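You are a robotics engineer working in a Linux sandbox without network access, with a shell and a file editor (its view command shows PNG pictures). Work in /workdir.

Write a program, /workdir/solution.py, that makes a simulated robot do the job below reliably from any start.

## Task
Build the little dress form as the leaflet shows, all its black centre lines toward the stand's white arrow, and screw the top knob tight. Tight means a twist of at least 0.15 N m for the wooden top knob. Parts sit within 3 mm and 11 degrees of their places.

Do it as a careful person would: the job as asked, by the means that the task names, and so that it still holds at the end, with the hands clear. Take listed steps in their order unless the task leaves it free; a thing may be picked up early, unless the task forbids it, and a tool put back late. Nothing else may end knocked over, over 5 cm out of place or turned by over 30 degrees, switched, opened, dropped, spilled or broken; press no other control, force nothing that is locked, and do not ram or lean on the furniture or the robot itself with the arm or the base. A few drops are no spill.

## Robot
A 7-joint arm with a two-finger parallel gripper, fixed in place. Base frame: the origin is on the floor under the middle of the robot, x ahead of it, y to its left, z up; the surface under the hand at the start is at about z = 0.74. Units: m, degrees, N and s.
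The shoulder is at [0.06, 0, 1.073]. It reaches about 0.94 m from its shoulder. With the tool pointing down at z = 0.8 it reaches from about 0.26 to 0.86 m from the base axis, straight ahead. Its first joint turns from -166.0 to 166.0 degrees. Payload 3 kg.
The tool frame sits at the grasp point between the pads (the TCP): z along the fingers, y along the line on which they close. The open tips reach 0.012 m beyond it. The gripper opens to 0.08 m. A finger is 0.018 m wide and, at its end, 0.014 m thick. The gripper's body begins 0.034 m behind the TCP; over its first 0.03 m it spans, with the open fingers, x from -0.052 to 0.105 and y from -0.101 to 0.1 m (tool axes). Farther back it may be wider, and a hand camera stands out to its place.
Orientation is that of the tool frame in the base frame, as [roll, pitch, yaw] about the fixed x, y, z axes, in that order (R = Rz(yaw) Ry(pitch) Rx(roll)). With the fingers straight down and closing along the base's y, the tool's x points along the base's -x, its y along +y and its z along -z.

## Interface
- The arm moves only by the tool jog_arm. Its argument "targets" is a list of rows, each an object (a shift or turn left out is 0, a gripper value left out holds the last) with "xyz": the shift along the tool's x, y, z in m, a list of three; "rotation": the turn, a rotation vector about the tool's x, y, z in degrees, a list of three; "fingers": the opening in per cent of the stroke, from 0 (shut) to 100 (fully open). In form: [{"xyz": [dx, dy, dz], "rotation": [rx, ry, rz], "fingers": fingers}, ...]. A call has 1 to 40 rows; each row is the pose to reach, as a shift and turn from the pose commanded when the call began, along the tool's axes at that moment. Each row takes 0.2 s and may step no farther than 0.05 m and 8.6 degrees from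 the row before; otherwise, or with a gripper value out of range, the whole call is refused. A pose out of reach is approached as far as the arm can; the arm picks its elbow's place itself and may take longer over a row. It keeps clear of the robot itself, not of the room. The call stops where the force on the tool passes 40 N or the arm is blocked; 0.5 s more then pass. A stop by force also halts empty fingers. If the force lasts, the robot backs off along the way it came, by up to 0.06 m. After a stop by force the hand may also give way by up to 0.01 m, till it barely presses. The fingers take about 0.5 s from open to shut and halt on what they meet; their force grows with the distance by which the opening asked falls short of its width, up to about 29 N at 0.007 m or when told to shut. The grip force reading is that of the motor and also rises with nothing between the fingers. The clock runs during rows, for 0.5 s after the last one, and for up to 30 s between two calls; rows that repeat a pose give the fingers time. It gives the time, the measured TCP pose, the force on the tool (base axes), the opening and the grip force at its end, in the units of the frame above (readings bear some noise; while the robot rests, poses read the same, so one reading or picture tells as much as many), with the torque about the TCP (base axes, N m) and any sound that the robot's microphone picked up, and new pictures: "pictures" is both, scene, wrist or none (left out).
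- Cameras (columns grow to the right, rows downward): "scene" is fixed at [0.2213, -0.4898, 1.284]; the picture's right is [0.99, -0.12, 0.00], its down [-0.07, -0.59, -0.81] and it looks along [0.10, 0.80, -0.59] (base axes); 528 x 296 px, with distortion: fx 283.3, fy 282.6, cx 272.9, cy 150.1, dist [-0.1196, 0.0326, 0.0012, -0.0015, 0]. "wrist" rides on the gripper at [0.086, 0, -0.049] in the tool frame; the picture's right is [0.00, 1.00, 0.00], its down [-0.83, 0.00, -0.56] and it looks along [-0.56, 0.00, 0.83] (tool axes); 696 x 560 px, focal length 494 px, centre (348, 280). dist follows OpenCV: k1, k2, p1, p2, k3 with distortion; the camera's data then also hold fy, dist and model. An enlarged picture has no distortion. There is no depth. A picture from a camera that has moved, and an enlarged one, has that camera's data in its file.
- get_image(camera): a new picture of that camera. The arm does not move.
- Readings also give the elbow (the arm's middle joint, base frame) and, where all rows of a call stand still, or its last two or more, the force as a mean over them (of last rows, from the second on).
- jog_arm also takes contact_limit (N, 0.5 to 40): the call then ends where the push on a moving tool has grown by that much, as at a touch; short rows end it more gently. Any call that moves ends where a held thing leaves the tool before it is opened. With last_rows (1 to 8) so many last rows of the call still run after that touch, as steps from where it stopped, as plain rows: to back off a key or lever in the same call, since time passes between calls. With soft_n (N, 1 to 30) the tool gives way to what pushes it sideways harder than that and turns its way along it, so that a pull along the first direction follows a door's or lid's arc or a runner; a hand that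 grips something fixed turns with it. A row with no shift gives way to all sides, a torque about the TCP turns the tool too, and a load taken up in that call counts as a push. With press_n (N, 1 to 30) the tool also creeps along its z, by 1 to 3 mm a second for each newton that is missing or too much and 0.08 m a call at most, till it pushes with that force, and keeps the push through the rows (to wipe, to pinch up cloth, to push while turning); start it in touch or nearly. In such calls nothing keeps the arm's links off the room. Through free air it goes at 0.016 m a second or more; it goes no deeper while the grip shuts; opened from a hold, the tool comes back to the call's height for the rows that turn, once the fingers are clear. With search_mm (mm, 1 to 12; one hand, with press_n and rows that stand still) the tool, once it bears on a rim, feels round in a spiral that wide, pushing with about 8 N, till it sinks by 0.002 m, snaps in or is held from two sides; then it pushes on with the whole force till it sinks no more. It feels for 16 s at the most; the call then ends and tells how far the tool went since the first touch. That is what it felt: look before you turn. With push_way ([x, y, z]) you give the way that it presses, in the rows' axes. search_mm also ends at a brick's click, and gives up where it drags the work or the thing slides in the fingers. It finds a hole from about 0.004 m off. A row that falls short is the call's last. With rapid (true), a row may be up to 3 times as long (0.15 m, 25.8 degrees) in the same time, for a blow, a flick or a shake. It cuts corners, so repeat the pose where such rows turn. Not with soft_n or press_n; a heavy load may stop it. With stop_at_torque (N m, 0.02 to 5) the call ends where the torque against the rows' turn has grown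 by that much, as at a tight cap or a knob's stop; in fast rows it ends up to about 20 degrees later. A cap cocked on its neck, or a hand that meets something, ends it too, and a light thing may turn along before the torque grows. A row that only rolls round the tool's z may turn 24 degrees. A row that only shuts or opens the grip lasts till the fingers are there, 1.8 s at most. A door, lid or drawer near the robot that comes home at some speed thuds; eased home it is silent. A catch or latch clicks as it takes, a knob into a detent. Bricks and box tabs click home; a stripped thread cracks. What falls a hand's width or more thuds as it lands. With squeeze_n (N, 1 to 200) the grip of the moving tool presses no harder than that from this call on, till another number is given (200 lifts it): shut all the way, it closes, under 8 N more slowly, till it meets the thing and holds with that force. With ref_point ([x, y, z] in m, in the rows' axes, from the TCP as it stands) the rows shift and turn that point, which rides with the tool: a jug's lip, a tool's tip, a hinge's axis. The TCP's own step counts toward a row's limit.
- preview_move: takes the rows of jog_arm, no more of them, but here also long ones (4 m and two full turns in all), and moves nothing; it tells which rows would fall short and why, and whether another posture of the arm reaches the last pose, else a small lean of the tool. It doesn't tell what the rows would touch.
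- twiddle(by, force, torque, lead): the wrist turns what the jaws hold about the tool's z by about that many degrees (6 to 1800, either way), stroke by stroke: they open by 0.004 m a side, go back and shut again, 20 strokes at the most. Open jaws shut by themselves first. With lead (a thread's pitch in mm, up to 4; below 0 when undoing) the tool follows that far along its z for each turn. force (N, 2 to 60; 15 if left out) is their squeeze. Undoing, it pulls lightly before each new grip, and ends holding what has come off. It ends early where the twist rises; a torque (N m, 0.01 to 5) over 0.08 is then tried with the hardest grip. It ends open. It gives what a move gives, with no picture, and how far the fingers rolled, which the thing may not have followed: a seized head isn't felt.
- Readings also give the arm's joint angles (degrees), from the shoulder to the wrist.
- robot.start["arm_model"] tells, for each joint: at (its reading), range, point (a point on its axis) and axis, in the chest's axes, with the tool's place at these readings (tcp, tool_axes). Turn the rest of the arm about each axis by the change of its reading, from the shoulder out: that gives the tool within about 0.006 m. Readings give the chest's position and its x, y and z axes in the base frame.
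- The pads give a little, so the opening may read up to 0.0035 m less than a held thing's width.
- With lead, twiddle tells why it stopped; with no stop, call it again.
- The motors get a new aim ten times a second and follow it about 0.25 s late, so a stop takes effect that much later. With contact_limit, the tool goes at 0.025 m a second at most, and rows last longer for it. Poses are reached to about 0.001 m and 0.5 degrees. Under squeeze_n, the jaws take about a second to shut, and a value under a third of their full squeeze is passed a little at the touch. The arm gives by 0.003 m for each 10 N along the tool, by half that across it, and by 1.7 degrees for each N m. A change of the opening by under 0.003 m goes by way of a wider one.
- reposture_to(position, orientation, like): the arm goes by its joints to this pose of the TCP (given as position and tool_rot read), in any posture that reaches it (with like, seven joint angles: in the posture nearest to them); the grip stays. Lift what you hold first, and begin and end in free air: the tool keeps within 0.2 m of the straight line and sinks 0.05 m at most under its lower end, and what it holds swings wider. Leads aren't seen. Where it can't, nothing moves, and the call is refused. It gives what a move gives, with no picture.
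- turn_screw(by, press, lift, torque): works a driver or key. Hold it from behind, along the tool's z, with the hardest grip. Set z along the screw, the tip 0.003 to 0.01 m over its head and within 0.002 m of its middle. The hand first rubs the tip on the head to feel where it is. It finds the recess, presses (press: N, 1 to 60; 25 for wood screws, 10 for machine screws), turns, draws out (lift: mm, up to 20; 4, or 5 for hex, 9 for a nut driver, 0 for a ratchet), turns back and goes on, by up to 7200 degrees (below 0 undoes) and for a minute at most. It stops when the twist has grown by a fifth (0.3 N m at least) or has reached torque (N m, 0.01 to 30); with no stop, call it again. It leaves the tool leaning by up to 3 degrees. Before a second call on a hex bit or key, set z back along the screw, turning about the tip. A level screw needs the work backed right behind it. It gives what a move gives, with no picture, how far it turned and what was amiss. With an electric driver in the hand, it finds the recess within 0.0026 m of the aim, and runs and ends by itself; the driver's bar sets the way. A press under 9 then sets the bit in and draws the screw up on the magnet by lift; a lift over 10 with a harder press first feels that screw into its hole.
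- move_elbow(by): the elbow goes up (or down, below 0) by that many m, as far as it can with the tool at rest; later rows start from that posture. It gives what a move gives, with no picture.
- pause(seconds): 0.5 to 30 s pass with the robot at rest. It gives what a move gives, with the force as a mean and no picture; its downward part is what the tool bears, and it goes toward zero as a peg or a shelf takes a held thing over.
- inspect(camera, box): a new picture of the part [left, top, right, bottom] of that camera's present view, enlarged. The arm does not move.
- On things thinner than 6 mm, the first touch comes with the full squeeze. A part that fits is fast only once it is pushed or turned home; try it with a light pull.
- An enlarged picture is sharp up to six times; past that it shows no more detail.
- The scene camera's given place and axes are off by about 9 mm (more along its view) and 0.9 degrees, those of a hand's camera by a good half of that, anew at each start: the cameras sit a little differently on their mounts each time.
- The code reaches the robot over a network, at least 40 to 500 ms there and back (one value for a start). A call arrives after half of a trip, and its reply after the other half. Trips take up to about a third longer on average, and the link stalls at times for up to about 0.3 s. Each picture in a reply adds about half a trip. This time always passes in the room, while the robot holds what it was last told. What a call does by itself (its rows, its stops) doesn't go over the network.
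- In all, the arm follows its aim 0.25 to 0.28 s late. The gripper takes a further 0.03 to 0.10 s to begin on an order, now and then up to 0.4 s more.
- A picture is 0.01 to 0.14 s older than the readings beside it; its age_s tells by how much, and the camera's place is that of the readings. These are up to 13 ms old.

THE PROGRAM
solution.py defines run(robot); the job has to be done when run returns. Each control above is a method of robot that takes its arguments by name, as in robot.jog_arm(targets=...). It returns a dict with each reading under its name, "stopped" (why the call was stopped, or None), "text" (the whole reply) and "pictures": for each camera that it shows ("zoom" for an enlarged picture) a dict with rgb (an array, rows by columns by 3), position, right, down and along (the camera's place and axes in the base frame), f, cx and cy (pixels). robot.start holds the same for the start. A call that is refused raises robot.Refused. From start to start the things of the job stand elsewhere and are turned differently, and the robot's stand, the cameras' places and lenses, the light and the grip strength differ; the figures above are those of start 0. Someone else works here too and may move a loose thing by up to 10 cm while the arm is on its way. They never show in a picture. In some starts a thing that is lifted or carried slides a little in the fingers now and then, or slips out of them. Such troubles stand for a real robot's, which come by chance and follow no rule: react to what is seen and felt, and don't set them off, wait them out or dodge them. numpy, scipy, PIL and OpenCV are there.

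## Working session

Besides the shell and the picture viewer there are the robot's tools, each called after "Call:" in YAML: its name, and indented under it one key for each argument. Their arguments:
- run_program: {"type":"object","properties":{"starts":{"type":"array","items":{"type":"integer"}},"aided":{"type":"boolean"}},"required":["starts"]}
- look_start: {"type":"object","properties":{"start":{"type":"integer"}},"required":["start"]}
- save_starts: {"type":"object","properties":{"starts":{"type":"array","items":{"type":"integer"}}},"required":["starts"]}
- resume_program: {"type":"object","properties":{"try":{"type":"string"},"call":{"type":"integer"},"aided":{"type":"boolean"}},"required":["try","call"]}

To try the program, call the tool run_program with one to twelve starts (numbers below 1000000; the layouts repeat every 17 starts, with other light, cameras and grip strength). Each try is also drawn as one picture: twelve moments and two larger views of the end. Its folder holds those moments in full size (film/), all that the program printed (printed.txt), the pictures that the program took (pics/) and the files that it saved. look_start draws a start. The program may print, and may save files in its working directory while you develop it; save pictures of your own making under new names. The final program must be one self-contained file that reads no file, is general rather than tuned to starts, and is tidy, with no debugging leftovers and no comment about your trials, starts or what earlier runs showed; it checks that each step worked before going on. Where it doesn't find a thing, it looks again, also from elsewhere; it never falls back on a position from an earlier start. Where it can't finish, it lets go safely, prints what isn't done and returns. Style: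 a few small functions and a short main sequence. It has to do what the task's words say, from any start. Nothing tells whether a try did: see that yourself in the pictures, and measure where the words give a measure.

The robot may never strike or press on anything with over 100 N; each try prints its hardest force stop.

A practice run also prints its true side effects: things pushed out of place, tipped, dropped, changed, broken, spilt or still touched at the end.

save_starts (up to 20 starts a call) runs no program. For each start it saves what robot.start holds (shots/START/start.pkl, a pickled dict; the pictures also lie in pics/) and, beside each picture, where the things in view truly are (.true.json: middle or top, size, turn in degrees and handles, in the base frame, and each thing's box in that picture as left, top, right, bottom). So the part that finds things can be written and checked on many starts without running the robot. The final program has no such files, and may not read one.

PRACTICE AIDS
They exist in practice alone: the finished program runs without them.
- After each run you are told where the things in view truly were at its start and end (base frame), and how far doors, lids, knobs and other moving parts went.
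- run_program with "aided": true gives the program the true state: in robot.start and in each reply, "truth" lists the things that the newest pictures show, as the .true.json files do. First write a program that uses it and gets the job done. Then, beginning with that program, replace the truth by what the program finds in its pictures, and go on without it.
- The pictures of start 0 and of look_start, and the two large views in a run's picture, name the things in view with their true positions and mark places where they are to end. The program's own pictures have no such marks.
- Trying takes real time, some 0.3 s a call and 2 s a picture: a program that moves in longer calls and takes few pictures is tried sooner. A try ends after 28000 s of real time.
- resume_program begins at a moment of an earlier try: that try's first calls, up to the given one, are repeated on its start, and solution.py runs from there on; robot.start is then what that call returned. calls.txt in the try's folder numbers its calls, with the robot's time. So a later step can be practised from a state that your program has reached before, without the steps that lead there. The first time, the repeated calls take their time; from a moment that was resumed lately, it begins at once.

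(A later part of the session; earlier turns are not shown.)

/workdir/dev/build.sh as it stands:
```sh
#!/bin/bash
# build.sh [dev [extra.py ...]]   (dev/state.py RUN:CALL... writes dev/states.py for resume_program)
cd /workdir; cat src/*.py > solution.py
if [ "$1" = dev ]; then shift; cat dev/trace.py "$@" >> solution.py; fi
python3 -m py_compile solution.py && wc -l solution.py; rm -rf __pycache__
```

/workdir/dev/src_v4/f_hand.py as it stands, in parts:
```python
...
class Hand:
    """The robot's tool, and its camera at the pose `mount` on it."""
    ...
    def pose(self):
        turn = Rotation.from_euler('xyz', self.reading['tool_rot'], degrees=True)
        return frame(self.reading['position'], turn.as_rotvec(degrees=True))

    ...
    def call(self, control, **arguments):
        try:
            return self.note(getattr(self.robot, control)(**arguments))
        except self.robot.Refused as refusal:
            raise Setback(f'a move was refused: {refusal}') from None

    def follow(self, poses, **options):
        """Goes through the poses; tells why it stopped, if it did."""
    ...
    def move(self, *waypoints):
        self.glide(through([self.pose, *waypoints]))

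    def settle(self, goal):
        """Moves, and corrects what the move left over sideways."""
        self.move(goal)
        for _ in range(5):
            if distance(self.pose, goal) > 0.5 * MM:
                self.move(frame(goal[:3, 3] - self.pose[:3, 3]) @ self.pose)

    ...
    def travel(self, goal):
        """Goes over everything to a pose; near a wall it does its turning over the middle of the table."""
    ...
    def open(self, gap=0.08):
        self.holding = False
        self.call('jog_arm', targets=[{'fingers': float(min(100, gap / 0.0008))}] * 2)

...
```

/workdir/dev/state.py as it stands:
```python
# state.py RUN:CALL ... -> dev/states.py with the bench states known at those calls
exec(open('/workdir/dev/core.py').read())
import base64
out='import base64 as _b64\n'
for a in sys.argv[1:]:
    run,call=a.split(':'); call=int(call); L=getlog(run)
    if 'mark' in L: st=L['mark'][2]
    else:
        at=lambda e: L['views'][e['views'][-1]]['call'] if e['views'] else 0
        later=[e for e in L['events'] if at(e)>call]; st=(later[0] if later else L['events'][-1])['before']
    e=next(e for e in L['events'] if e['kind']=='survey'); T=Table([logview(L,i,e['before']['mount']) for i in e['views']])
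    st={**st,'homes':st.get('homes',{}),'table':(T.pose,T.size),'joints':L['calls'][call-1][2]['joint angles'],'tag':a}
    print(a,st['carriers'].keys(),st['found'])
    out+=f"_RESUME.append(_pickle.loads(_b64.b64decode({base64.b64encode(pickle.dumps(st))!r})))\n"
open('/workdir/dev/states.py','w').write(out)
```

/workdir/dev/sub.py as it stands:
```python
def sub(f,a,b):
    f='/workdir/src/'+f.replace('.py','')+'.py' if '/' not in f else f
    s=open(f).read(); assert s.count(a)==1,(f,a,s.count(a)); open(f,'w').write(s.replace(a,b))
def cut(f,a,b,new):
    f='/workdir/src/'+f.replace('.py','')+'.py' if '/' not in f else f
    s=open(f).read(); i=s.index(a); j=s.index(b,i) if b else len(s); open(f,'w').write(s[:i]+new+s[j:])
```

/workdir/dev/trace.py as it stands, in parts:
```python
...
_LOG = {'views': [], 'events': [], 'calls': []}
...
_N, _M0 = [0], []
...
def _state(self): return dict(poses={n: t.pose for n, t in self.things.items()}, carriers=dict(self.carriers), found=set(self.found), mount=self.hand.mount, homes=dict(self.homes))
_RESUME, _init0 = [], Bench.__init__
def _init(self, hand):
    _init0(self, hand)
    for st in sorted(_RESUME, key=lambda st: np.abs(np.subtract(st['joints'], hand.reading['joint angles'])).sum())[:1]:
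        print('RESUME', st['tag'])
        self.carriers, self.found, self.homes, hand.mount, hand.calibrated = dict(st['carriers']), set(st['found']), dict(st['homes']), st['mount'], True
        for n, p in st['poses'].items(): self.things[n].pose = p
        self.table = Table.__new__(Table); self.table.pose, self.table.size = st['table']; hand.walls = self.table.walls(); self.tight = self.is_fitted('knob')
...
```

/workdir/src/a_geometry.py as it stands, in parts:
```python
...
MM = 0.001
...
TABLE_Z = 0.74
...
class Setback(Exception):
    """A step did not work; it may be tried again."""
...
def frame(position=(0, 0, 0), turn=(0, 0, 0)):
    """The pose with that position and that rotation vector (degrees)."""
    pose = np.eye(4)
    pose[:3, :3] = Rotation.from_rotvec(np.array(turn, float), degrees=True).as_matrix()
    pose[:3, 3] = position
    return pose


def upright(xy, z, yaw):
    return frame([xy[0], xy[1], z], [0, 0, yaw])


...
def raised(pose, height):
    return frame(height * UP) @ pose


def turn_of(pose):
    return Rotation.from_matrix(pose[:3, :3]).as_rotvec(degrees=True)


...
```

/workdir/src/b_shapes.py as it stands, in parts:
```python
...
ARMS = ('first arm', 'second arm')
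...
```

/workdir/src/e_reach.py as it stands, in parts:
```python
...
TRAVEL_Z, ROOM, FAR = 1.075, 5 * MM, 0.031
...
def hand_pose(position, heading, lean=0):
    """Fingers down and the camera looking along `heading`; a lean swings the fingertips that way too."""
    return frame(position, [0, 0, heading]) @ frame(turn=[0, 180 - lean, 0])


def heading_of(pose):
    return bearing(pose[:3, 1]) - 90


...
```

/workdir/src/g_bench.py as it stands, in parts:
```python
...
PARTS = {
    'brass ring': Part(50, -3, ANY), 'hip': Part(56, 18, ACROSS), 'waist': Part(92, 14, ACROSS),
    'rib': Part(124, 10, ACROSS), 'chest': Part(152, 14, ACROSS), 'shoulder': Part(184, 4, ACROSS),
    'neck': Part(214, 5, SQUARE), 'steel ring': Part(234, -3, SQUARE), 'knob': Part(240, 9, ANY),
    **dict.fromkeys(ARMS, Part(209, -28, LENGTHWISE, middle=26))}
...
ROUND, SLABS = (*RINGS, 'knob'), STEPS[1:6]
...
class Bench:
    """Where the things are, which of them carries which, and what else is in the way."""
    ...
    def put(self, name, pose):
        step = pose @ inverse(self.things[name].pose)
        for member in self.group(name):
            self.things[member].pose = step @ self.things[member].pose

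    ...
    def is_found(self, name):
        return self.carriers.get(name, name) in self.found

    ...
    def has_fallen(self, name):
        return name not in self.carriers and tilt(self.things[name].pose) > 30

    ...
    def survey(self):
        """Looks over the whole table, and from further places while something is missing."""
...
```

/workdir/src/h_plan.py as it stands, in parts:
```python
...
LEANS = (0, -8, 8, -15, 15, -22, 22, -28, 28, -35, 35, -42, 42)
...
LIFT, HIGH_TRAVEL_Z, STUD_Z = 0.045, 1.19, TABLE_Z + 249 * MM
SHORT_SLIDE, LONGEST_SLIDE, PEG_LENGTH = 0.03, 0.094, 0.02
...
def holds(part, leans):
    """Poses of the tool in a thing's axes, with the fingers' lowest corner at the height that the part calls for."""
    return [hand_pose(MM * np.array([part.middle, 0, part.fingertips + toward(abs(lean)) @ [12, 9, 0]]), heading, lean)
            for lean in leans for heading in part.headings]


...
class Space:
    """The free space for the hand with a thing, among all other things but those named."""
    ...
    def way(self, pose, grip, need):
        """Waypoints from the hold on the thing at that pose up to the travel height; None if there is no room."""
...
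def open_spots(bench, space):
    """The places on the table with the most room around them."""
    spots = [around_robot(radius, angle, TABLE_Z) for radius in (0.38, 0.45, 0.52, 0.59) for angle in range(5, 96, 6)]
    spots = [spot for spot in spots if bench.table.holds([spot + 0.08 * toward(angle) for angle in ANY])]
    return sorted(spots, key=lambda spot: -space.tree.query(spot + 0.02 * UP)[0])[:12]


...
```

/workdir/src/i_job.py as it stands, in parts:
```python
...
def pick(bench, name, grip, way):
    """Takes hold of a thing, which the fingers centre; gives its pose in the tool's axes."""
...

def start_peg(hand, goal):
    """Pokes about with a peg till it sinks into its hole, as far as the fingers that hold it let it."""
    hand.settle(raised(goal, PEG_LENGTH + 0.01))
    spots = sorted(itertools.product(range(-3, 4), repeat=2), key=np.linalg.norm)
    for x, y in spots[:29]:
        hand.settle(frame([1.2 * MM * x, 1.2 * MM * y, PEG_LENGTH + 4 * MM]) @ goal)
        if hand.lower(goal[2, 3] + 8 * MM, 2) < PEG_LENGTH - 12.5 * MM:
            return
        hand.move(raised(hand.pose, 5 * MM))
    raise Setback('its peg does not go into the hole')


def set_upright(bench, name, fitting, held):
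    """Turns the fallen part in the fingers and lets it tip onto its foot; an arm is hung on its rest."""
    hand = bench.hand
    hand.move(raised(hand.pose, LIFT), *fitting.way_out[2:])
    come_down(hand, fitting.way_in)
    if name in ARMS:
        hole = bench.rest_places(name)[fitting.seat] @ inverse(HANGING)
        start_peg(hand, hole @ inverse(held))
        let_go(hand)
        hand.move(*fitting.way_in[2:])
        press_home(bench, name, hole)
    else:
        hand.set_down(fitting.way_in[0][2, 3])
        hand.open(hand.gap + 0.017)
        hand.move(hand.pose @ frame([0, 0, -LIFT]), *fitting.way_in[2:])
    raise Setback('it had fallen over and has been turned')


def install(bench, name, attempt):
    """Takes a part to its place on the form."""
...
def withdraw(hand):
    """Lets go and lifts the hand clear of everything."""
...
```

```bash
cd /workdir; ls runs | tail -3; grep -n "slipped\|left the" runs/020_start55/printed.txt runs/020_start51/printed.txt runs/040_start112/printed.txt | cut -c1-220; for r in 020_start55 020_start51 040_start112 027_start97; do echo $r; tail -2 runs/$r/calls.txt | cut -c1-160; grep -n "^[a-z ]*: " runs/$r/printed.txt | cut -c1-120; done
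```

```text
041_start130
042_start131
043_start123
runs/020_start55/printed.txt:77:    #218 t=504 jog_arm {} p=[298.3, 671.4, 916.4] F=[-0.6, 1.0, 3.6] M=[0.02, -0.05, 0.01] gap=0.0 j7=24.8 stop=stopped in row 8: the held thing left the tool
runs/020_start55/printed.txt:78:shoulder: it slipped out of the fingers
runs/020_start55/printed.txt:136:first arm: it slipped out of the fingers
runs/020_start55/printed.txt:137:    #381 t=998 jog_arm {} p=[312.4, 550.3, 1189.9] F=[2.3, -1.3, 1.4] M=[0.12, 0.21, -0.02] gap=0.0002 j7=-41.8 stop=stopped in row 1: the held thing left the tool
runs/020_start55/printed.txt:138:first arm: the hand did not get through: stopped in row 1: the held thing left the tool; the commanded pose is now the measured one
runs/020_start51/printed.txt:42:    #122 t=255 jog_arm {} p=[198.3, 372.3, 964.2] F=[0.7, 0.7, 0.5] M=[-0.05, 0.03, -0.02] gap=0.0 j7=-72.0 stop=stopped in row 10: the held thing left the tool
runs/020_start51/printed.txt:43:rib: it slipped out of the fingers
runs/040_start112/printed.txt:22:    #69 t=194 jog_arm {} p=[371.0, 408.7, 1076.0] F=[0.3, 1.6, 0.6] M=[0.01, 0.0, -0.01] gap=0.0 j7=-104.1 thud stop=stopped in row 12: the held thing left the tool
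runs/040_start112/printed.txt:23:hip: it slipped out of the fingers
runs/040_start112/printed.txt:80:    #220 t=550 jog_arm {} p=[320.4, 614.6, 1073.9] F=[1.0, -0.6, -1.9] M=[0.05, 0.01, 0.04] gap=0.0001 j7=-84.9 thud stop=stopped in row 14: the held thing left the tool
runs/040_start112/printed.txt:81:rib: it slipped out of the fingers
020_start55
476 1265.9 s reposture_to
477 1267.4 s jog_arm
51:chest: the chest is no longer where it was
78:shoulder: it slipped out of the fingers
136:first arm: it slipped out of the fingers
138:first arm: the hand did not get through: stopped in row 1: the held thing left the tool; the commanded pose is now t
165:first arm: it, or the stand, is not to be seen
192:first arm: it, or the stand, is not to be seen
020_start51
279 619.5 s reposture_to
280 620.6 s jog_arm
43:rib: it slipped out of the fingers
65:rib: it, or the stand, is not to be seen
87:rib: it, or the stand, is not to be seen
109:rib: it, or the stand, is not to be seen
040_start112
276 691.1 s jog_arm
277 692.2 s jog_arm
23:hip: it slipped out of the fingers
63:rib: the rib is no longer where it was
81:rib: it slipped out of the fingers
103:rib: it, or the stand, is not to be seen
027_start97
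537 1218.7 s jog_arm
538 1219.8 s jog_arm
87:knob: the knob is no longer where it was
104:knob: it does not go onto the post
120:knob: it does not go onto the post
136:knob: it does not go onto the post
152:knob: it does not go onto the post
168:knob: it does not go onto the post
```

```bash
cd /workdir; python3 - <<'EOF'
exec(open('/workdir/dev/sub.py').read())
cut('i_job', "def start_peg(", "def set_upright", '''def start_peg(hand, goal):
    """Pokes about with a peg till it sinks into its hole, as far as the fingers that hold it let it."""
    rim = raised(goal, PEG_LENGTH)
    hand.settle(raised(rim, 0.012))
    for x, y in sorted(itertools.product(range(-3, 4), repeat=2), key=np.linalg.norm)[:37]:
        hand.settle(frame(MM * np.array([1.3 * x, 1.3 * y, 4])) @ rim)
        hand.follow([raised(hand.pose, -MM * row) for row in range(1, 14)], contact_limit=2)
        if hand.pose[2, 3] < rim[2, 3] - 4 * MM:
            return
        hand.move(raised(hand.pose, 4 * MM))
    raise Setback('its peg does not go into the hole')


''')
sub('/workdir/dev/trace.py', "sum())[:1]:\n        print('RESUME'", "sum())[:1]:\n        if np.abs(np.subtract(st['joints'], hand.reading['joint angles'])).sum() > 25: _RESUME.clear(); break\n        print('RESUME'")
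EOF
cat > dev/x_right.py <<'EOF'

def _drop(bench, name, rng):
    hand, space = bench.hand, Space(bench, name)
    for grip in holds(PARTS[name], LEANS[:7]):
        if way := space.way(bench.things[name].pose, grip, ROOM): break
    else: return print('skip', name)
    pick(bench, name, grip, way)
    hand.move(raised(hand.pose, LIFT), *way[2:])
    spot = open_spots(bench, space)[int(rng.integers(0, 8))]
    hand.travel(hand_pose([*spot[:2], 1.1], heading_of(hand.pose), 0))
    hand.holding = False
    steps = [frame([0, 0, 0], [0, 0, 0])] * 2 + [frame([0.01 * k, 0.005 * k, 0], [0, 3 * k, 0]) for k in range(1, 6)]
    hand.call('jog_arm', targets=[{'xyz': s[:3, 3].tolist(), 'rotation': turn_of(s).tolist(), 'fingers': 100 * (i >= 3)} for i, s in enumerate(steps)])
    bench.put(name, upright(spot, TABLE_Z, 0) @ frame([0, 0, .012], [0, 90, 0])); bench.found.add(name)
    print('dropped', name)

place_stand = lambda bench: None
def _run0(robot):
    bench = Bench(Hand(robot)); bench.survey(); names = SLABS + ('knob',)
    if not _RESUME:
        rng = np.random.default_rng(int(abs(robot.start['position'][0]) * 1e5)); names = ('first arm', 'knob')
        for name in (*ARMS, 'knob'):
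            try: _drop(bench, name, rng)
            except Setback as s: print(name, s); withdraw(bench.hand)
        bench.found -= {*ARMS, 'knob'}
        print('MARK', _N[0]); _LOG['mark'] = (len(_LOG['views']), _N[0], _state(bench))
        bench.survey()
    for name in names:
        for attempt in range(3):
            if not (bench.is_found(name) and bench.has_fallen(name)): break
            try: install(bench, name, 0)
            except Setback as s:
                print(f'{name}: {s}')
                if 'no room' in str(s): break
                withdraw(bench.hand); bench.survey()
EOF
dev/build.sh dev dev/states.py dev/x_right.py
```

```text
1841 solution.py
```

Call:
run_program:
  starts: [132,133,134,136,139,140]
  aided: true

```text
start 132: the program ran to its end; ended at 782 s after 277 calls; force stops 0; side effects: none; picture: runs/044_start132/film.png
truly, at the start (base frame, m): form stand middle [0.501, 0.534, 0.864], turned -64.0 degrees; brass seat ring middle [0.421, 0.425, 0.751], turned 139.0 degrees; hip section middle [0.157, 0.719, 0.758], turned -26.0 degrees; waist section middle [0.341, 0.344, 0.756], turned -99.0 degrees; rib section middle [0.248, 0.575, 0.754], turned 170.0 degrees; chest section middle [0.727, 0.327, 0.756], turned -137.0 degrees; shoulder section middle [0.283, 0.448, 0.755], turned -135.0 degrees; neck section middle [0.203, 0.492, 0.75], turned 58.0 degrees; steel neck ring middle [0.474, 0.379, 0.751], turned 139.0 degrees; padded arm middle [0.678, 0.444, 0.835], turned -36.0 degrees; padded arm middle [0.628, 0.48, 0.835], turned 144.0 degrees; wooden top knob middle [0.096, 0.53, 0.755], turned -108.0 degrees; ring rest middle [0.445, 0.404, 0.744], turned -41.0 degrees; arm rest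 middle [0.653, 0.462, 0.82], turned -36.0 degrees
truly, at the end (base frame, m): form stand middle [0.501, 0.534, 0.864], turned -64.0 degrees; brass seat ring middle [0.421, 0.425, 0.751], turned 139.0 degrees; hip section middle [0.157, 0.719, 0.758], turned -26.0 degrees; waist section middle [0.341, 0.344, 0.756], turned -99.0 degrees; rib section middle [0.249, 0.575, 0.754], turned 170.0 degrees; chest section middle [0.727, 0.327, 0.756], turned -137.0 degrees; shoulder section middle [0.283, 0.448, 0.755], turned -135.0 degrees; neck section middle [0.203, 0.492, 0.75], turned 58.0 degrees; steel neck ring middle [0.474, 0.379, 0.751], turned 139.0 degrees; padded arm middle [0.678, 0.444, 0.835], turned -35.0 degrees; padded arm middle [0.113, 0.504, 0.748], turned 9.0 degrees; wooden top knob middle [0.095, 0.53, 0.755], turned -108.0 degrees; arm rest middle [0.653, 0.462, 0.82], turned -36.0 degrees; ring rest middle [0.445, 0.404, 0.744], turned -41.0 degrees; dress form leaflet middle [0.359, 0.842, 0.873], turned -40.0 degrees

start 133: the program ran to its end; ended at 1079 s after 378 calls; force stops 0; side effects: form knob on the floor; picture: runs/044_start133/film.png
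truly, at the start (base frame, m): form stand middle [0.58, 0.298, 0.864], turned 66.0 degrees; brass seat ring middle [0.647, 0.168, 0.751], turned 112.0 degrees; hip section middle [0.343, 0.529, 0.758], turned 66.0 degrees; waist section middle [0.489, 0.452, 0.756], turned 146.0 degrees; rib section middle [0.216, 0.406, 0.754], turned -162.0 degrees; chest section middle [0.596, 0.042, 0.756], turned 162.0 degrees; shoulder section middle [0.441, 0.221, 0.755], turned 140.0 degrees; neck section middle [0.3, 0.349, 0.75], turned -147.0 degrees; steel neck ring middle [0.674, 0.103, 0.751], turned 112.0 degrees; padded arm middle [0.843, 0.127, 0.835], turned -78.0 degrees; padded arm middle [0.83, 0.188, 0.835], turned 102.0 degrees; wooden top knob middle [0.259, 0.594, 0.755], turned -14.0 degrees
truly, at the end (base frame, m): form stand middle [0.58, 0.298, 0.864], turned 66.0 degrees; brass seat ring middle [0.647, 0.168, 0.751], turned 112.0 degrees; hip section middle [0.344, 0.53, 0.758], turned 66.0 degrees; waist section middle [0.489, 0.452, 0.756], turned 146.0 degrees; rib section middle [0.214, 0.401, 0.754], turned -165.0 degrees; chest section middle [0.596, 0.042, 0.756], turned 162.0 degrees; shoulder section middle [0.441, 0.221, 0.755], turned 140.0 degrees; neck section middle [0.31, 0.334, 0.75], turned -172.0 degrees; steel neck ring middle [0.674, 0.103, 0.751], turned 112.0 degrees; padded arm middle [0.118, 0.608, 0.75], turned 39.0 degrees; padded arm middle [0.361, 0.462, 0.748], turned -128.0 degrees; wooden top knob middle [-0.162, 0.426, 0.014], turned 73.0 degrees

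start 134: the program ran to its end; ended at 621 s after 258 calls; force stops 0; side effects: none; picture: runs/044_start134/film.png
truly, at the start (base frame, m): form stand middle [0.436, 0.54, 0.864], turned -137.0 degrees; brass seat ring middle [0.516, 0.319, 0.751], turned 136.0 degrees; hip section middle [0.37, 0.397, 0.758], turned -137.0 degrees; waist section middle [0.449, 0.213, 0.756], turned -118.0 degrees; rib section middle [0.181, 0.512, 0.754], turned 40.0 degrees; chest section middle [0.584, 0.47, 0.756], turned 148.0 degrees; shoulder section middle [0.343, 0.66, 0.755], turned -54.0 degrees; neck section middle [0.248, 0.611, 0.75], turned 118.0 degrees; steel neck ring middle [0.566, 0.27, 0.751], turned 136.0 degrees; padded arm middle [0.754, 0.282, 0.835], turned -68.0 degrees; padded arm middle [0.73, 0.339, 0.835], turned 112.0 degrees; wooden top knob middle [0.249, 0.4, 0.755], turned -124.0 degrees; ring rest middle [0.539, 0.296, 0.744], turned -44.0 degrees; arm rest middle [0.742, 0.31, 0.82], turned -68.0 degrees
truly, at the end (base frame, m): form stand middle [0.436, 0.54, 0.864], turned -137.0 degrees; brass seat ring middle [0.516, 0.319, 0.751], turned 136.0 degrees; hip section middle [0.37, 0.397, 0.758], turned -137.0 degrees; waist section middle [0.449, 0.213, 0.756], turned -118.0 degrees; rib section middle [0.18, 0.512, 0.754], turned 41.0 degrees; chest section middle [0.584, 0.47, 0.756], turned 148.0 degrees; shoulder section middle [0.344, 0.661, 0.755], turned -53.0 degrees; neck section middle [0.249, 0.613, 0.75], turned 118.0 degrees; steel neck ring middle [0.566, 0.27, 0.751], turned 136.0 degrees; padded arm middle [0.652, 0.134, 0.748], turned -123.0 degrees; wooden top knob middle [0.386, 0.352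, 0.754], turned 155.0 degrees; dress form leaflet middle [0.429, 0.807, 0.873], turned -44.0 degrees; ring rest middle [0.539, 0.296, 0.744], turned -44.0 degrees

start 136: the program ran to its end; ended at 918 s after 377 calls; force stops 0; side effects: none; picture: runs/044_start136/film.png
truly, at the start (base frame, m): form stand middle [0.352, 0.226, 0.864], turned 20.0 degrees; brass seat ring middle [0.578, 0.187, 0.751], turned 129.0 degrees; hip section middle [0.341, 0.42, 0.758], turned -126.0 degrees; waist section middle [0.496, 0.074, 0.756], turned 51.0 degrees; rib section middle [0.197, 0.374, 0.754], turned -42.0 degrees; chest section middle [0.674, -0.053, 0.756], turned -64.0 degrees; shoulder section middle [0.495, 0.336, 0.755], turned 92.0 degrees; neck section middle [0.437, 0.451, 0.75], turned -36.0 degrees; steel neck ring middle [0.623, 0.133, 0.751], turned 129.0 degrees; padded arm middle [0.732, 0.202, 0.835], turned -48.0 degrees; padded arm middle [0.691, 0.248, 0.835], turned 132.0 degrees; wooden top knob middle [0.205, 0.529, 0.755], turned 86.0 degrees
truly, at the end (base frame, m): form stand middle [0.352, 0.226, 0.864], turned 20.0 degrees; hip section middle [0.341, 0.42, 0.758], turned -126.0 degrees; rib section middle [0.197, 0.374, 0.754], turned -42.0 degrees; neck section middle [0.437, 0.451, 0.75], turned -36.0 degrees; padded arm middle [0.785, 0.357, 0.748], turned -161.0 degrees; wooden top knob middle [0.288, 0.596, 0.756], turned 166.0 degrees; dress form leaflet middle [0.427, 0.667, 0.873], turned -45.0 degrees; yellow fly weight middle [0.152, 0.725, 0.753], turned 135.0 degrees; yellow fly weight middle [0.095, 0.668, 0.753], turned 135.0 degrees; red rubber spring middle [0.099, 0.778, 0.762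], turned -45.0 degrees; thick washer middle [0.02, 0.6, 0.755], turned -45.0 degrees; brass guide bush middle [0.039, 0.718, 0.748], turned -45.0 degrees; washer rest middle [0.0, 0.58, 0.748], turned -45.0 degrees; thick washer middle [-0.02, 0.56, 0.755], turned -45.0 degrees; black thumb nut middle [-0.028, 0.651, 0.747], turned 135.0 degrees

start 139: the program ran to its end; ended at 1102 s after 437 calls; force stops 0; side effects: none; picture: runs/044_start139/film.png
truly, at the start (base frame, m): form stand middle [0.48, 0.41, 0.864], turned 41.0 degrees; brass seat ring middle [0.455, 0.252, 0.751], turned 135.0 degrees; hip section middle [0.391, 0.187, 0.758], turned -64.0 degrees; waist section middle [0.528, 0.044, 0.756], turned 7.0 degrees; rib section middle [0.302, 0.356, 0.754], turned -30.0 degrees; chest section middle [0.661, 0.155, 0.756], turned -85.0 degrees; shoulder section middle [0.372, 0.487, 0.755], turned 56.0 degrees; neck section middle [0.149, 0.645, 0.75], turned -66.0 degrees; steel neck ring middle [0.505, 0.203, 0.751], turned 135.0 degrees; padded arm middle [0.741, 0.232, 0.835], turned -47.0 degrees; padded arm middle [0.699, 0.277, 0.835], turned 133.0 degrees; wooden top knob middle [0.147, 0.459, 0.755], turned -71.0 degrees; ring rest middle [0.478, 0.229, 0.744], turned -45.0 degrees
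truly, at the end (base frame, m): form stand middle [0.48, 0.41, 0.864], turned 41.0 degrees; brass seat ring middle [0.455, 0.252, 0.751], turned 135.0 degrees; hip section middle [0.391, 0.187, 0.758], turned -64.0 degrees; waist section middle [0.528, 0.044, 0.756], turned 7.0 degrees; rib section middle [0.302, 0.356, 0.754], turned -30.0 degrees; chest section middle [0.661, 0.155, 0.756], turned -85.0 degrees; shoulder section middle [0.372, 0.487, 0.755], turned 56.0 degrees; neck section middle [0.149, 0.645, 0.75], turned -66.0 degrees; steel neck ring middle [0.505, 0.203, 0.751], turned 135.0 degrees; padded arm middle [0.466, 0.523, 0.757], turned -65.0 degrees; padded arm middle [0.577, 0.584, 0.748], turned -36.0 degrees; wooden top knob middle [0.164, 0.503, 0.755], turned -166.0 degrees; thick washer middle [-0.02, 0.631, 0.755], turned -45.0 degrees; thick washer middle [0.02, 0.67, 0.755], turned -45.0 degrees; washer rest middle [0.0, 0.651, 0.748], turned -45.0 degrees; yellow fly weight middle [0.095, 0.739, 0.753], turned 135.0 degrees

start 140: the program ran to its end; ended at 969 s after 370 calls; force stops 0; side effects: none; picture: runs/044_start140/film.png
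truly, at the start (base frame, m): form stand middle [0.154, 0.466, 0.864], turned 35.0 degrees; brass seat ring middle [0.354, 0.445, 0.751], turned 158.0 degrees; hip section middle [-0.033, 0.511, 0.758], turned -135.0 degrees; waist section middle [0.554, 0.315, 0.756], turned 180.0 degrees; rib section middle [-0.161, 0.527, 0.754], turned -118.0 degrees; chest section middle [0.6, 0.422, 0.756], turned 66.0 degrees; shoulder section middle [0.299, 0.669, 0.755], turned 48.0 degrees; neck section middle [0.01, 0.402, 0.75], turned 45.0 degrees; steel neck ring middle [0.419, 0.418, 0.751], turned 158.0 degrees; padded arm middle [0.498, 0.57, 0.835], turned -6.0 degrees; padded arm middle [0.436, 0.576, 0.835], turned 174.0 degrees; wooden top knob middle [0.449, 0.328, 0.755], turned 49.0 degrees; ring rest middle [0.384, 0.433, 0.744], turned -22.0 degrees; arm rest middle [0.467, 0.573, 0.82], turned -6.0 degrees
truly, at the end (base frame, m): form stand middle [0.093, 0.444, 0.864], turned 34.0 degrees; brass seat ring middle [0.354, 0.445, 0.751], turned 158.0 degrees; hip section middle [-0.033, 0.511, 0.758], turned -135.0 degrees; waist section middle [0.554, 0.315, 0.756], turned 180.0 degrees; rib section middle [-0.161, 0.527, 0.754], turned -118.0 degrees; chest section middle [0.6, 0.422, 0.756], turned 66.0 degrees; shoulder section middle [0.299, 0.669, 0.755], turned 48.0 degrees; neck section middle [0.01, 0.402, 0.75], turned 45.0 degrees; steel neck ring middle [0.419, 0.418, 0.751], turned 158.0 degrees; padded arm middle [0.249, 0.324, 0.748], turned -67.0 degrees; padded arm middle [0.543, 0.483, 0.757], turned -69.0 degrees; wooden top knob middle [0.225, 0.493, 0.755], turned 51.0 degrees; ring rest middle [0.384, 0.433, 0.744], turned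 -22.0 degrees; arm rest middle [0.467, 0.573, 0.82], turned -6.0 degrees; dress form leaflet middle [-0.023, 0.719, 0.873], turned 1.0 degrees
```

```bash
cd /workdir; for d in runs/044*; do echo "== $d"; grep -E "^(SHIFT |CRASH|FIT|STRAY|skip|MARK|[a-z ]+: )|truth" $d/printed.txt | cut -c1-170; done
```

```text
== runs/044_start132
MARK 72
STRAY knob True (95.2,530.0,740.0) yaw 27.9 tilt 0.0 mid [ 95. 530. 758.]
   truth [0.095, 0.53, 0.755] 0
STRAY first arm True (440.1,218.2,745.1) yaw 128.3 tilt 87.4 mid [466. 269. 751.]
   truth [0.481, 0.271, 0.748] 88
   truth [0.113, 0.504, 0.748] 88
STRAY second arm False (666.3,451.8,900.0) yaw -35.9 tilt 2.2 mid [684. 439. 847.]
   truth [0.481, 0.271, 0.748] 88
   truth [0.113, 0.504, 0.748] 88
STRAY second arm False (666.5,451.9,900.0) yaw -35.6 tilt 2.2 mid [684. 439. 847.]
   truth [0.481, 0.271, 0.748] 88
   truth [0.113, 0.504, 0.748] 88
STRAY second arm False (666.5,451.9,900.0) yaw -35.6 tilt 2.2 mid [684. 439. 847.]
   truth [0.481, 0.271, 0.748] 88
   truth [0.113, 0.504, 0.748] 88
SHIFT first arm (439.9,218.1,745.1) yaw 128.2 tilt 87.4 -> (516.7,242.4,745.1) yaw -141.8 tilt 87.4 lift 0.012 lean 87
STRAY second arm False (666.7,451.6,900.0) yaw -35.9 tilt 2.2 mid [684. 439. 847.]
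   truth [0.464, 0.284, 0.748] 88
   truth [0.113, 0.504, 0.748] 88
STRAY second arm True (107.0,435.7,747.3) yaw 8.7 tilt 87.9 mid [123. 491. 751.]
   truth [0.464, 0.284, 0.748] 88
   truth [0.113, 0.504, 0.748] 88
FIT first arm lean 47 heading -251 need 0.005 slide 0 RIGHT -40 -> 47 (666.8,451.7,920.0) yaw -35.7 tilt 0.0
first arm: it had fallen over and has been turned
== runs/044_start133
MARK 84
STRAY neck True (309.6,334.0,740.0) yaw 97.7 tilt 0.0 mid [310. 334. 751.]
   truth [0.31, 0.334, 0.75] 0
STRAY knob False (279.8,471.3,752.0) yaw 2.1 tilt 90.0 mid [297. 471. 752.]
   truth [-0.162, 0.426, 0.014] 90
STRAY first arm True (421.8,434.8,746.0) yaw -127.3 tilt 88.1 mid [366. 447. 750.]
   truth [0.118, 0.608, 0.75] 88
   truth [0.361, 0.461, 0.748] 88
STRAY second arm True (64.8,647.9,751.7) yaw 39.0 tilt 88.7 mid [116. 623. 751.]
   truth [0.118, 0.608, 0.75] 88
   truth [0.361, 0.461, 0.748] 88
STRAY knob False (279.8,471.3,752.0) yaw 2.1 tilt 90.0 mid [297. 471. 752.]
   truth [-0.162, 0.426, 0.014] 90
STRAY knob False (279.8,471.3,752.0) yaw 2.1 tilt 90.0 mid [297. 471. 752.]
   truth [-0.162, 0.426, 0.014] 90
SHIFT first arm (422.0,434.7,746.0) yaw -127.2 tilt 88.1 -> (362.8,444.9,746.0) yaw -127.2 tilt 88.1 lift 0.028 lean 88
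first arm: the fingers met something on their way to the first arm
STRAY knob False (279.8,471.3,752.0) yaw 2.1 tilt 90.0 mid [297. 471. 752.]
   truth [-0.162, 0.426, 0.014] 90
STRAY knob False (279.8,471.3,752.0) yaw 2.1 tilt 90.0 mid [297. 471. 752.]
   truth [-0.162, 0.426, 0.014] 90
STRAY knob False (279.8,471.3,752.0) yaw 2.1 tilt 90.0 mid [297. 471. 752.]
   truth [-0.162, 0.426, 0.014] 90
SHIFT first arm (421.7,434.8,746.0) yaw -126.8 tilt 88.1 -> (362.6,444.9,746.0) yaw -126.8 tilt 88.1 lift 0.012 lean 88
first arm: the fingers met something on their way to the first arm
STRAY knob False (279.8,471.3,752.0) yaw 2.1 tilt 90.0 mid [297. 471. 752.]
   truth [-0.162, 0.426, 0.014] 90
STRAY knob False (279.8,471.3,752.0) yaw 2.1 tilt 90.0 mid [297. 471. 752.]
   truth [-0.162, 0.426, 0.014] 90
STRAY knob False (279.8,471.3,752.0) yaw 2.1 tilt 90.0 mid [297. 471. 752.]
   truth [-0.162, 0.426, 0.014] 90
SHIFT first arm (421.3,434.2,746.0) yaw -127.2 tilt 88.1 -> (362.2,444.3,746.0) yaw -127.2 tilt 88.1 lift 0.012 lean 88
first arm: the fingers met something on their way to the first arm
STRAY knob False (279.8,471.3,752.0) yaw 2.1 tilt 90.0 mid [297. 471. 752.]
   truth [-0.162, 0.426, 0.014] 90
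STRAY knob False (279.8,471.3,752.0) yaw 2.1 tilt 90.0 mid [297. 471. 752.]
   truth [-0.162, 0.426, 0.014] 90
STRAY knob False (279.8,471.3,752.0) yaw 2.1 tilt 90.0 mid [297. 471. 752.]
   truth [-0.162, 0.426, 0.014] 90
== runs/044_start134
MARK 81
STRAY knob True (379.1,338.6,753.5) yaw 66.5 tilt 90.0 mid [386. 355. 753.]
   truth [0.386, 0.352, 0.754] 90
STRAY first arm True (321.5,630.3,746.2) yaw -153.6 tilt 87.7 mid [323. 573. 750.]
   truth [0.335, 0.565, 0.748] 88
   truth [0.652, 0.134, 0.748] 88
STRAY second arm True (714.9,113.1,745.8) yaw -122.6 tilt 88.6 mid [658. 121. 750.]
   truth [0.335, 0.565, 0.748] 88
   truth [0.652, 0.134, 0.748] 88
SHIFT first arm (321.6,630.3,746.2) yaw -153.6 tilt 87.7 -> (301.5,535.6,746.2) yaw 161.4 tilt 87.7 lift 0.012 lean 80
FIT first arm lean 48 heading -105 need 0.005 slide 0 RIGHT -40 -> 48 (735.6,325.7,920.0) yaw 112.3 tilt 0.0
first arm: it had fallen over and has been turned
knob: there is no room to take hold of it
== runs/044_start136
MARK 72
STRAY knob True (293.0,598.6,770.1) yaw 29.5 tilt 162.0 mid [288. 596. 753.]
   truth [0.289, 0.596, 0.756] 162
STRAY first arm True (595.3,437.6,755.7) yaw -173.0 tilt 87.1 mid [578. 383. 751.]
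   truth [0.587, 0.372, 0.753] 88
   truth [0.693, 0.062, 0.753] 88
STRAY second arm True (751.8,30.1,758.6) yaw -131.7 tilt 88.4 mid [698.  48. 751.]
   truth [0.587, 0.372, 0.753] 88
   truth [0.693, 0.062, 0.753] 88
SHIFT first arm (595.3,437.7,755.7) yaw -173.0 tilt 87.1 -> (230.6,575.7,755.7) yaw -173.0 tilt 87.1 lift 0.055 lean 79
FIT first arm lean 47 heading -86 need 0.005 slide 0 RIGHT -40 -> 47 (700.4,237.6,920.0) yaw 132.2 tilt 0.0
first arm: it slipped out of the fingers
STRAY first arm True (814.6,297.8,747.4) yaw -162.0 tilt 87.8 mid [776. 340. 751.]
   truth [0.779, 0.355, 0.753] 88
   truth [0.693, 0.062, 0.753] 88
SHIFT arm rest (713.9,213.2,740.0) yaw 141.7 tilt 0.0 -> (713.9,213.2,740.0) yaw 161.7 tilt 0.0 lift 0.012 lean 0
SHIFT first arm (814.8,296.3,747.4) yaw -162.0 tilt 87.8 -> (687.8,365.7,747.4) yaw 63.0 tilt 87.8 lift 0.012 lean 88
first arm: the fingers met something on their way to the first arm
STRAY knob True (292.8,598.0,770.1) yaw 25.9 tilt 162.0 mid [288. 596. 753.]
   truth [0.288, 0.596, 0.756] 162
first arm: there is no room to take hold of it
knob: there is no room to take hold of it
== runs/044_start139
MARK 81
STRAY knob True (602.9,366.4,753.5) yaw -81.9 tilt 90.0 mid [605. 349. 753.]
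   truth [0.605, 0.351, 0.753] 66
STRAY first arm True (158.5,568.1,745.0) yaw -121.2 tilt 88.1 mid [191. 521. 751.]
   truth [0.206, 0.521, 0.748] 88
   truth [0.576, 0.585, 0.748] 88
STRAY second arm True (603.9,646.7,743.5) yaw -37.5 tilt 88.5 mid [591. 591. 750.]
   truth [0.206, 0.521, 0.748] 88
   truth [0.576, 0.585, 0.748] 88
SHIFT arm rest (720.1,254.4,740.0) yaw 132.9 tilt 0.0 -> (720.1,254.4,740.0) yaw 152.9 tilt 0.0 lift 0.012 lean 0
FIT first arm lean 48 heading -108 need 0.005 slide 0 RIGHT -40 -> 48 (705.7,261.7,920.0) yaw 152.8 tilt 0.0
first arm: it slipped out of the fingers
STRAY first arm True (400.2,506.7,740.0) yaw -61.1 tilt 87.8 mid [456. 512. 750.]
   truth [0.466, 0.523, 0.757] 88
   truth [0.577, 0.584, 0.748] 88
first arm: there is no room to take hold of it
SHIFT knob (602.3,366.5,753.5) yaw -80.1 tilt 90.0 -> (569.2,344.1,753.5) yaw -80.1 tilt 90.0 lift 0.055 lean 68
SHIFT arm rest (720.5,253.6,740.0) yaw 152.7 tilt 0.0 -> (717.3,233.8,740.0) yaw 152.7 tilt 0.0 lift 0.012 lean 0
SHIFT knob (574.7,342.1,753.5) yaw -79.7 tilt 90.0 -> (558.0,331.0,753.5) yaw -79.7 tilt 90.0 lift 0.012 lean 68
FIT knob lean -60 heading -180 need 0.005 slide 0 RIGHT 30 -> -52 (170.7,506.7,740.3) yaw -180.0 tilt 8.0
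knob: it had fallen over and has been turned
STRAY knob True (164.1,502.5,740.0) yaw 26.5 tilt 0.0 mid [164. 502. 758.]
   truth [0.164, 0.503, 0.755] 0
== runs/044_start140
MARK 70
STRAY knob True (245.2,408.6,771.0) yaw -19.0 tilt 180.0 mid [245. 409. 753.]
   truth [0.245, 0.409, 0.755] 180
STRAY first arm True (616.5,474.7,743.3) yaw 109.4 tilt 88.5 mid [560. 479. 750.]
   truth [0.249, 0.324, 0.748] 88
   truth [0.543, 0.483, 0.757] 88
STRAY second arm True (183.6,314.0,746.8) yaw -67.3 tilt 87.6 mid [241. 312. 750.]
   truth [0.249, 0.324, 0.748] 88
   truth [0.543, 0.483, 0.757] 88
first arm: there is no room to take hold of it
SHIFT knob (245.1,408.5,771.0) yaw -11.3 tilt 180.0 -> (304.8,414.4,771.0) yaw -11.3 tilt 180.0 lift 0.012 lean 180
knob: the knob faces another way
SHIFT knob (245.2,408.5,771.0) yaw 10.5 tilt 180.0 -> (245.3,408.5,771.0) yaw 55.5 tilt 180.0 lift 0.012 lean 180
FIT knob lean 54 heading -90 need 0.005 slide 0 RIGHT -54 -> 32 (237.2,491.8,757.1) yaw -90.0 tilt 94.0
knob: it had fallen over and has been turned
STRAY knob True (238.8,491.8,753.5) yaw -179.7 tilt 90.0 mid [221. 491. 753.]
   truth [0.223, 0.491, 0.754] 90
SHIFT knob (238.8,492.1,753.5) yaw -178.8 tilt 90.0 -> (250.7,534.1,753.5) yaw -88.8 tilt 90.0 lift 0.012 lean 112
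STRAY knob True (265.6,534.3,753.5) yaw -85.7 tilt 90.0 mid [267. 517. 753.]
   truth [0.267, 0.519, 0.754] 90
FIT knob lean -60 heading -180 need 0.005 slide 0 RIGHT 30 -> -52 (223.0,491.7,740.3) yaw -180.0 tilt 8.0
knob: it had fallen over and has been turned
STRAY knob True (224.5,492.2,740.0) yaw -26.1 tilt 0.0 mid [224. 492. 758.]
   truth [0.225, 0.493, 0.755] 0
```

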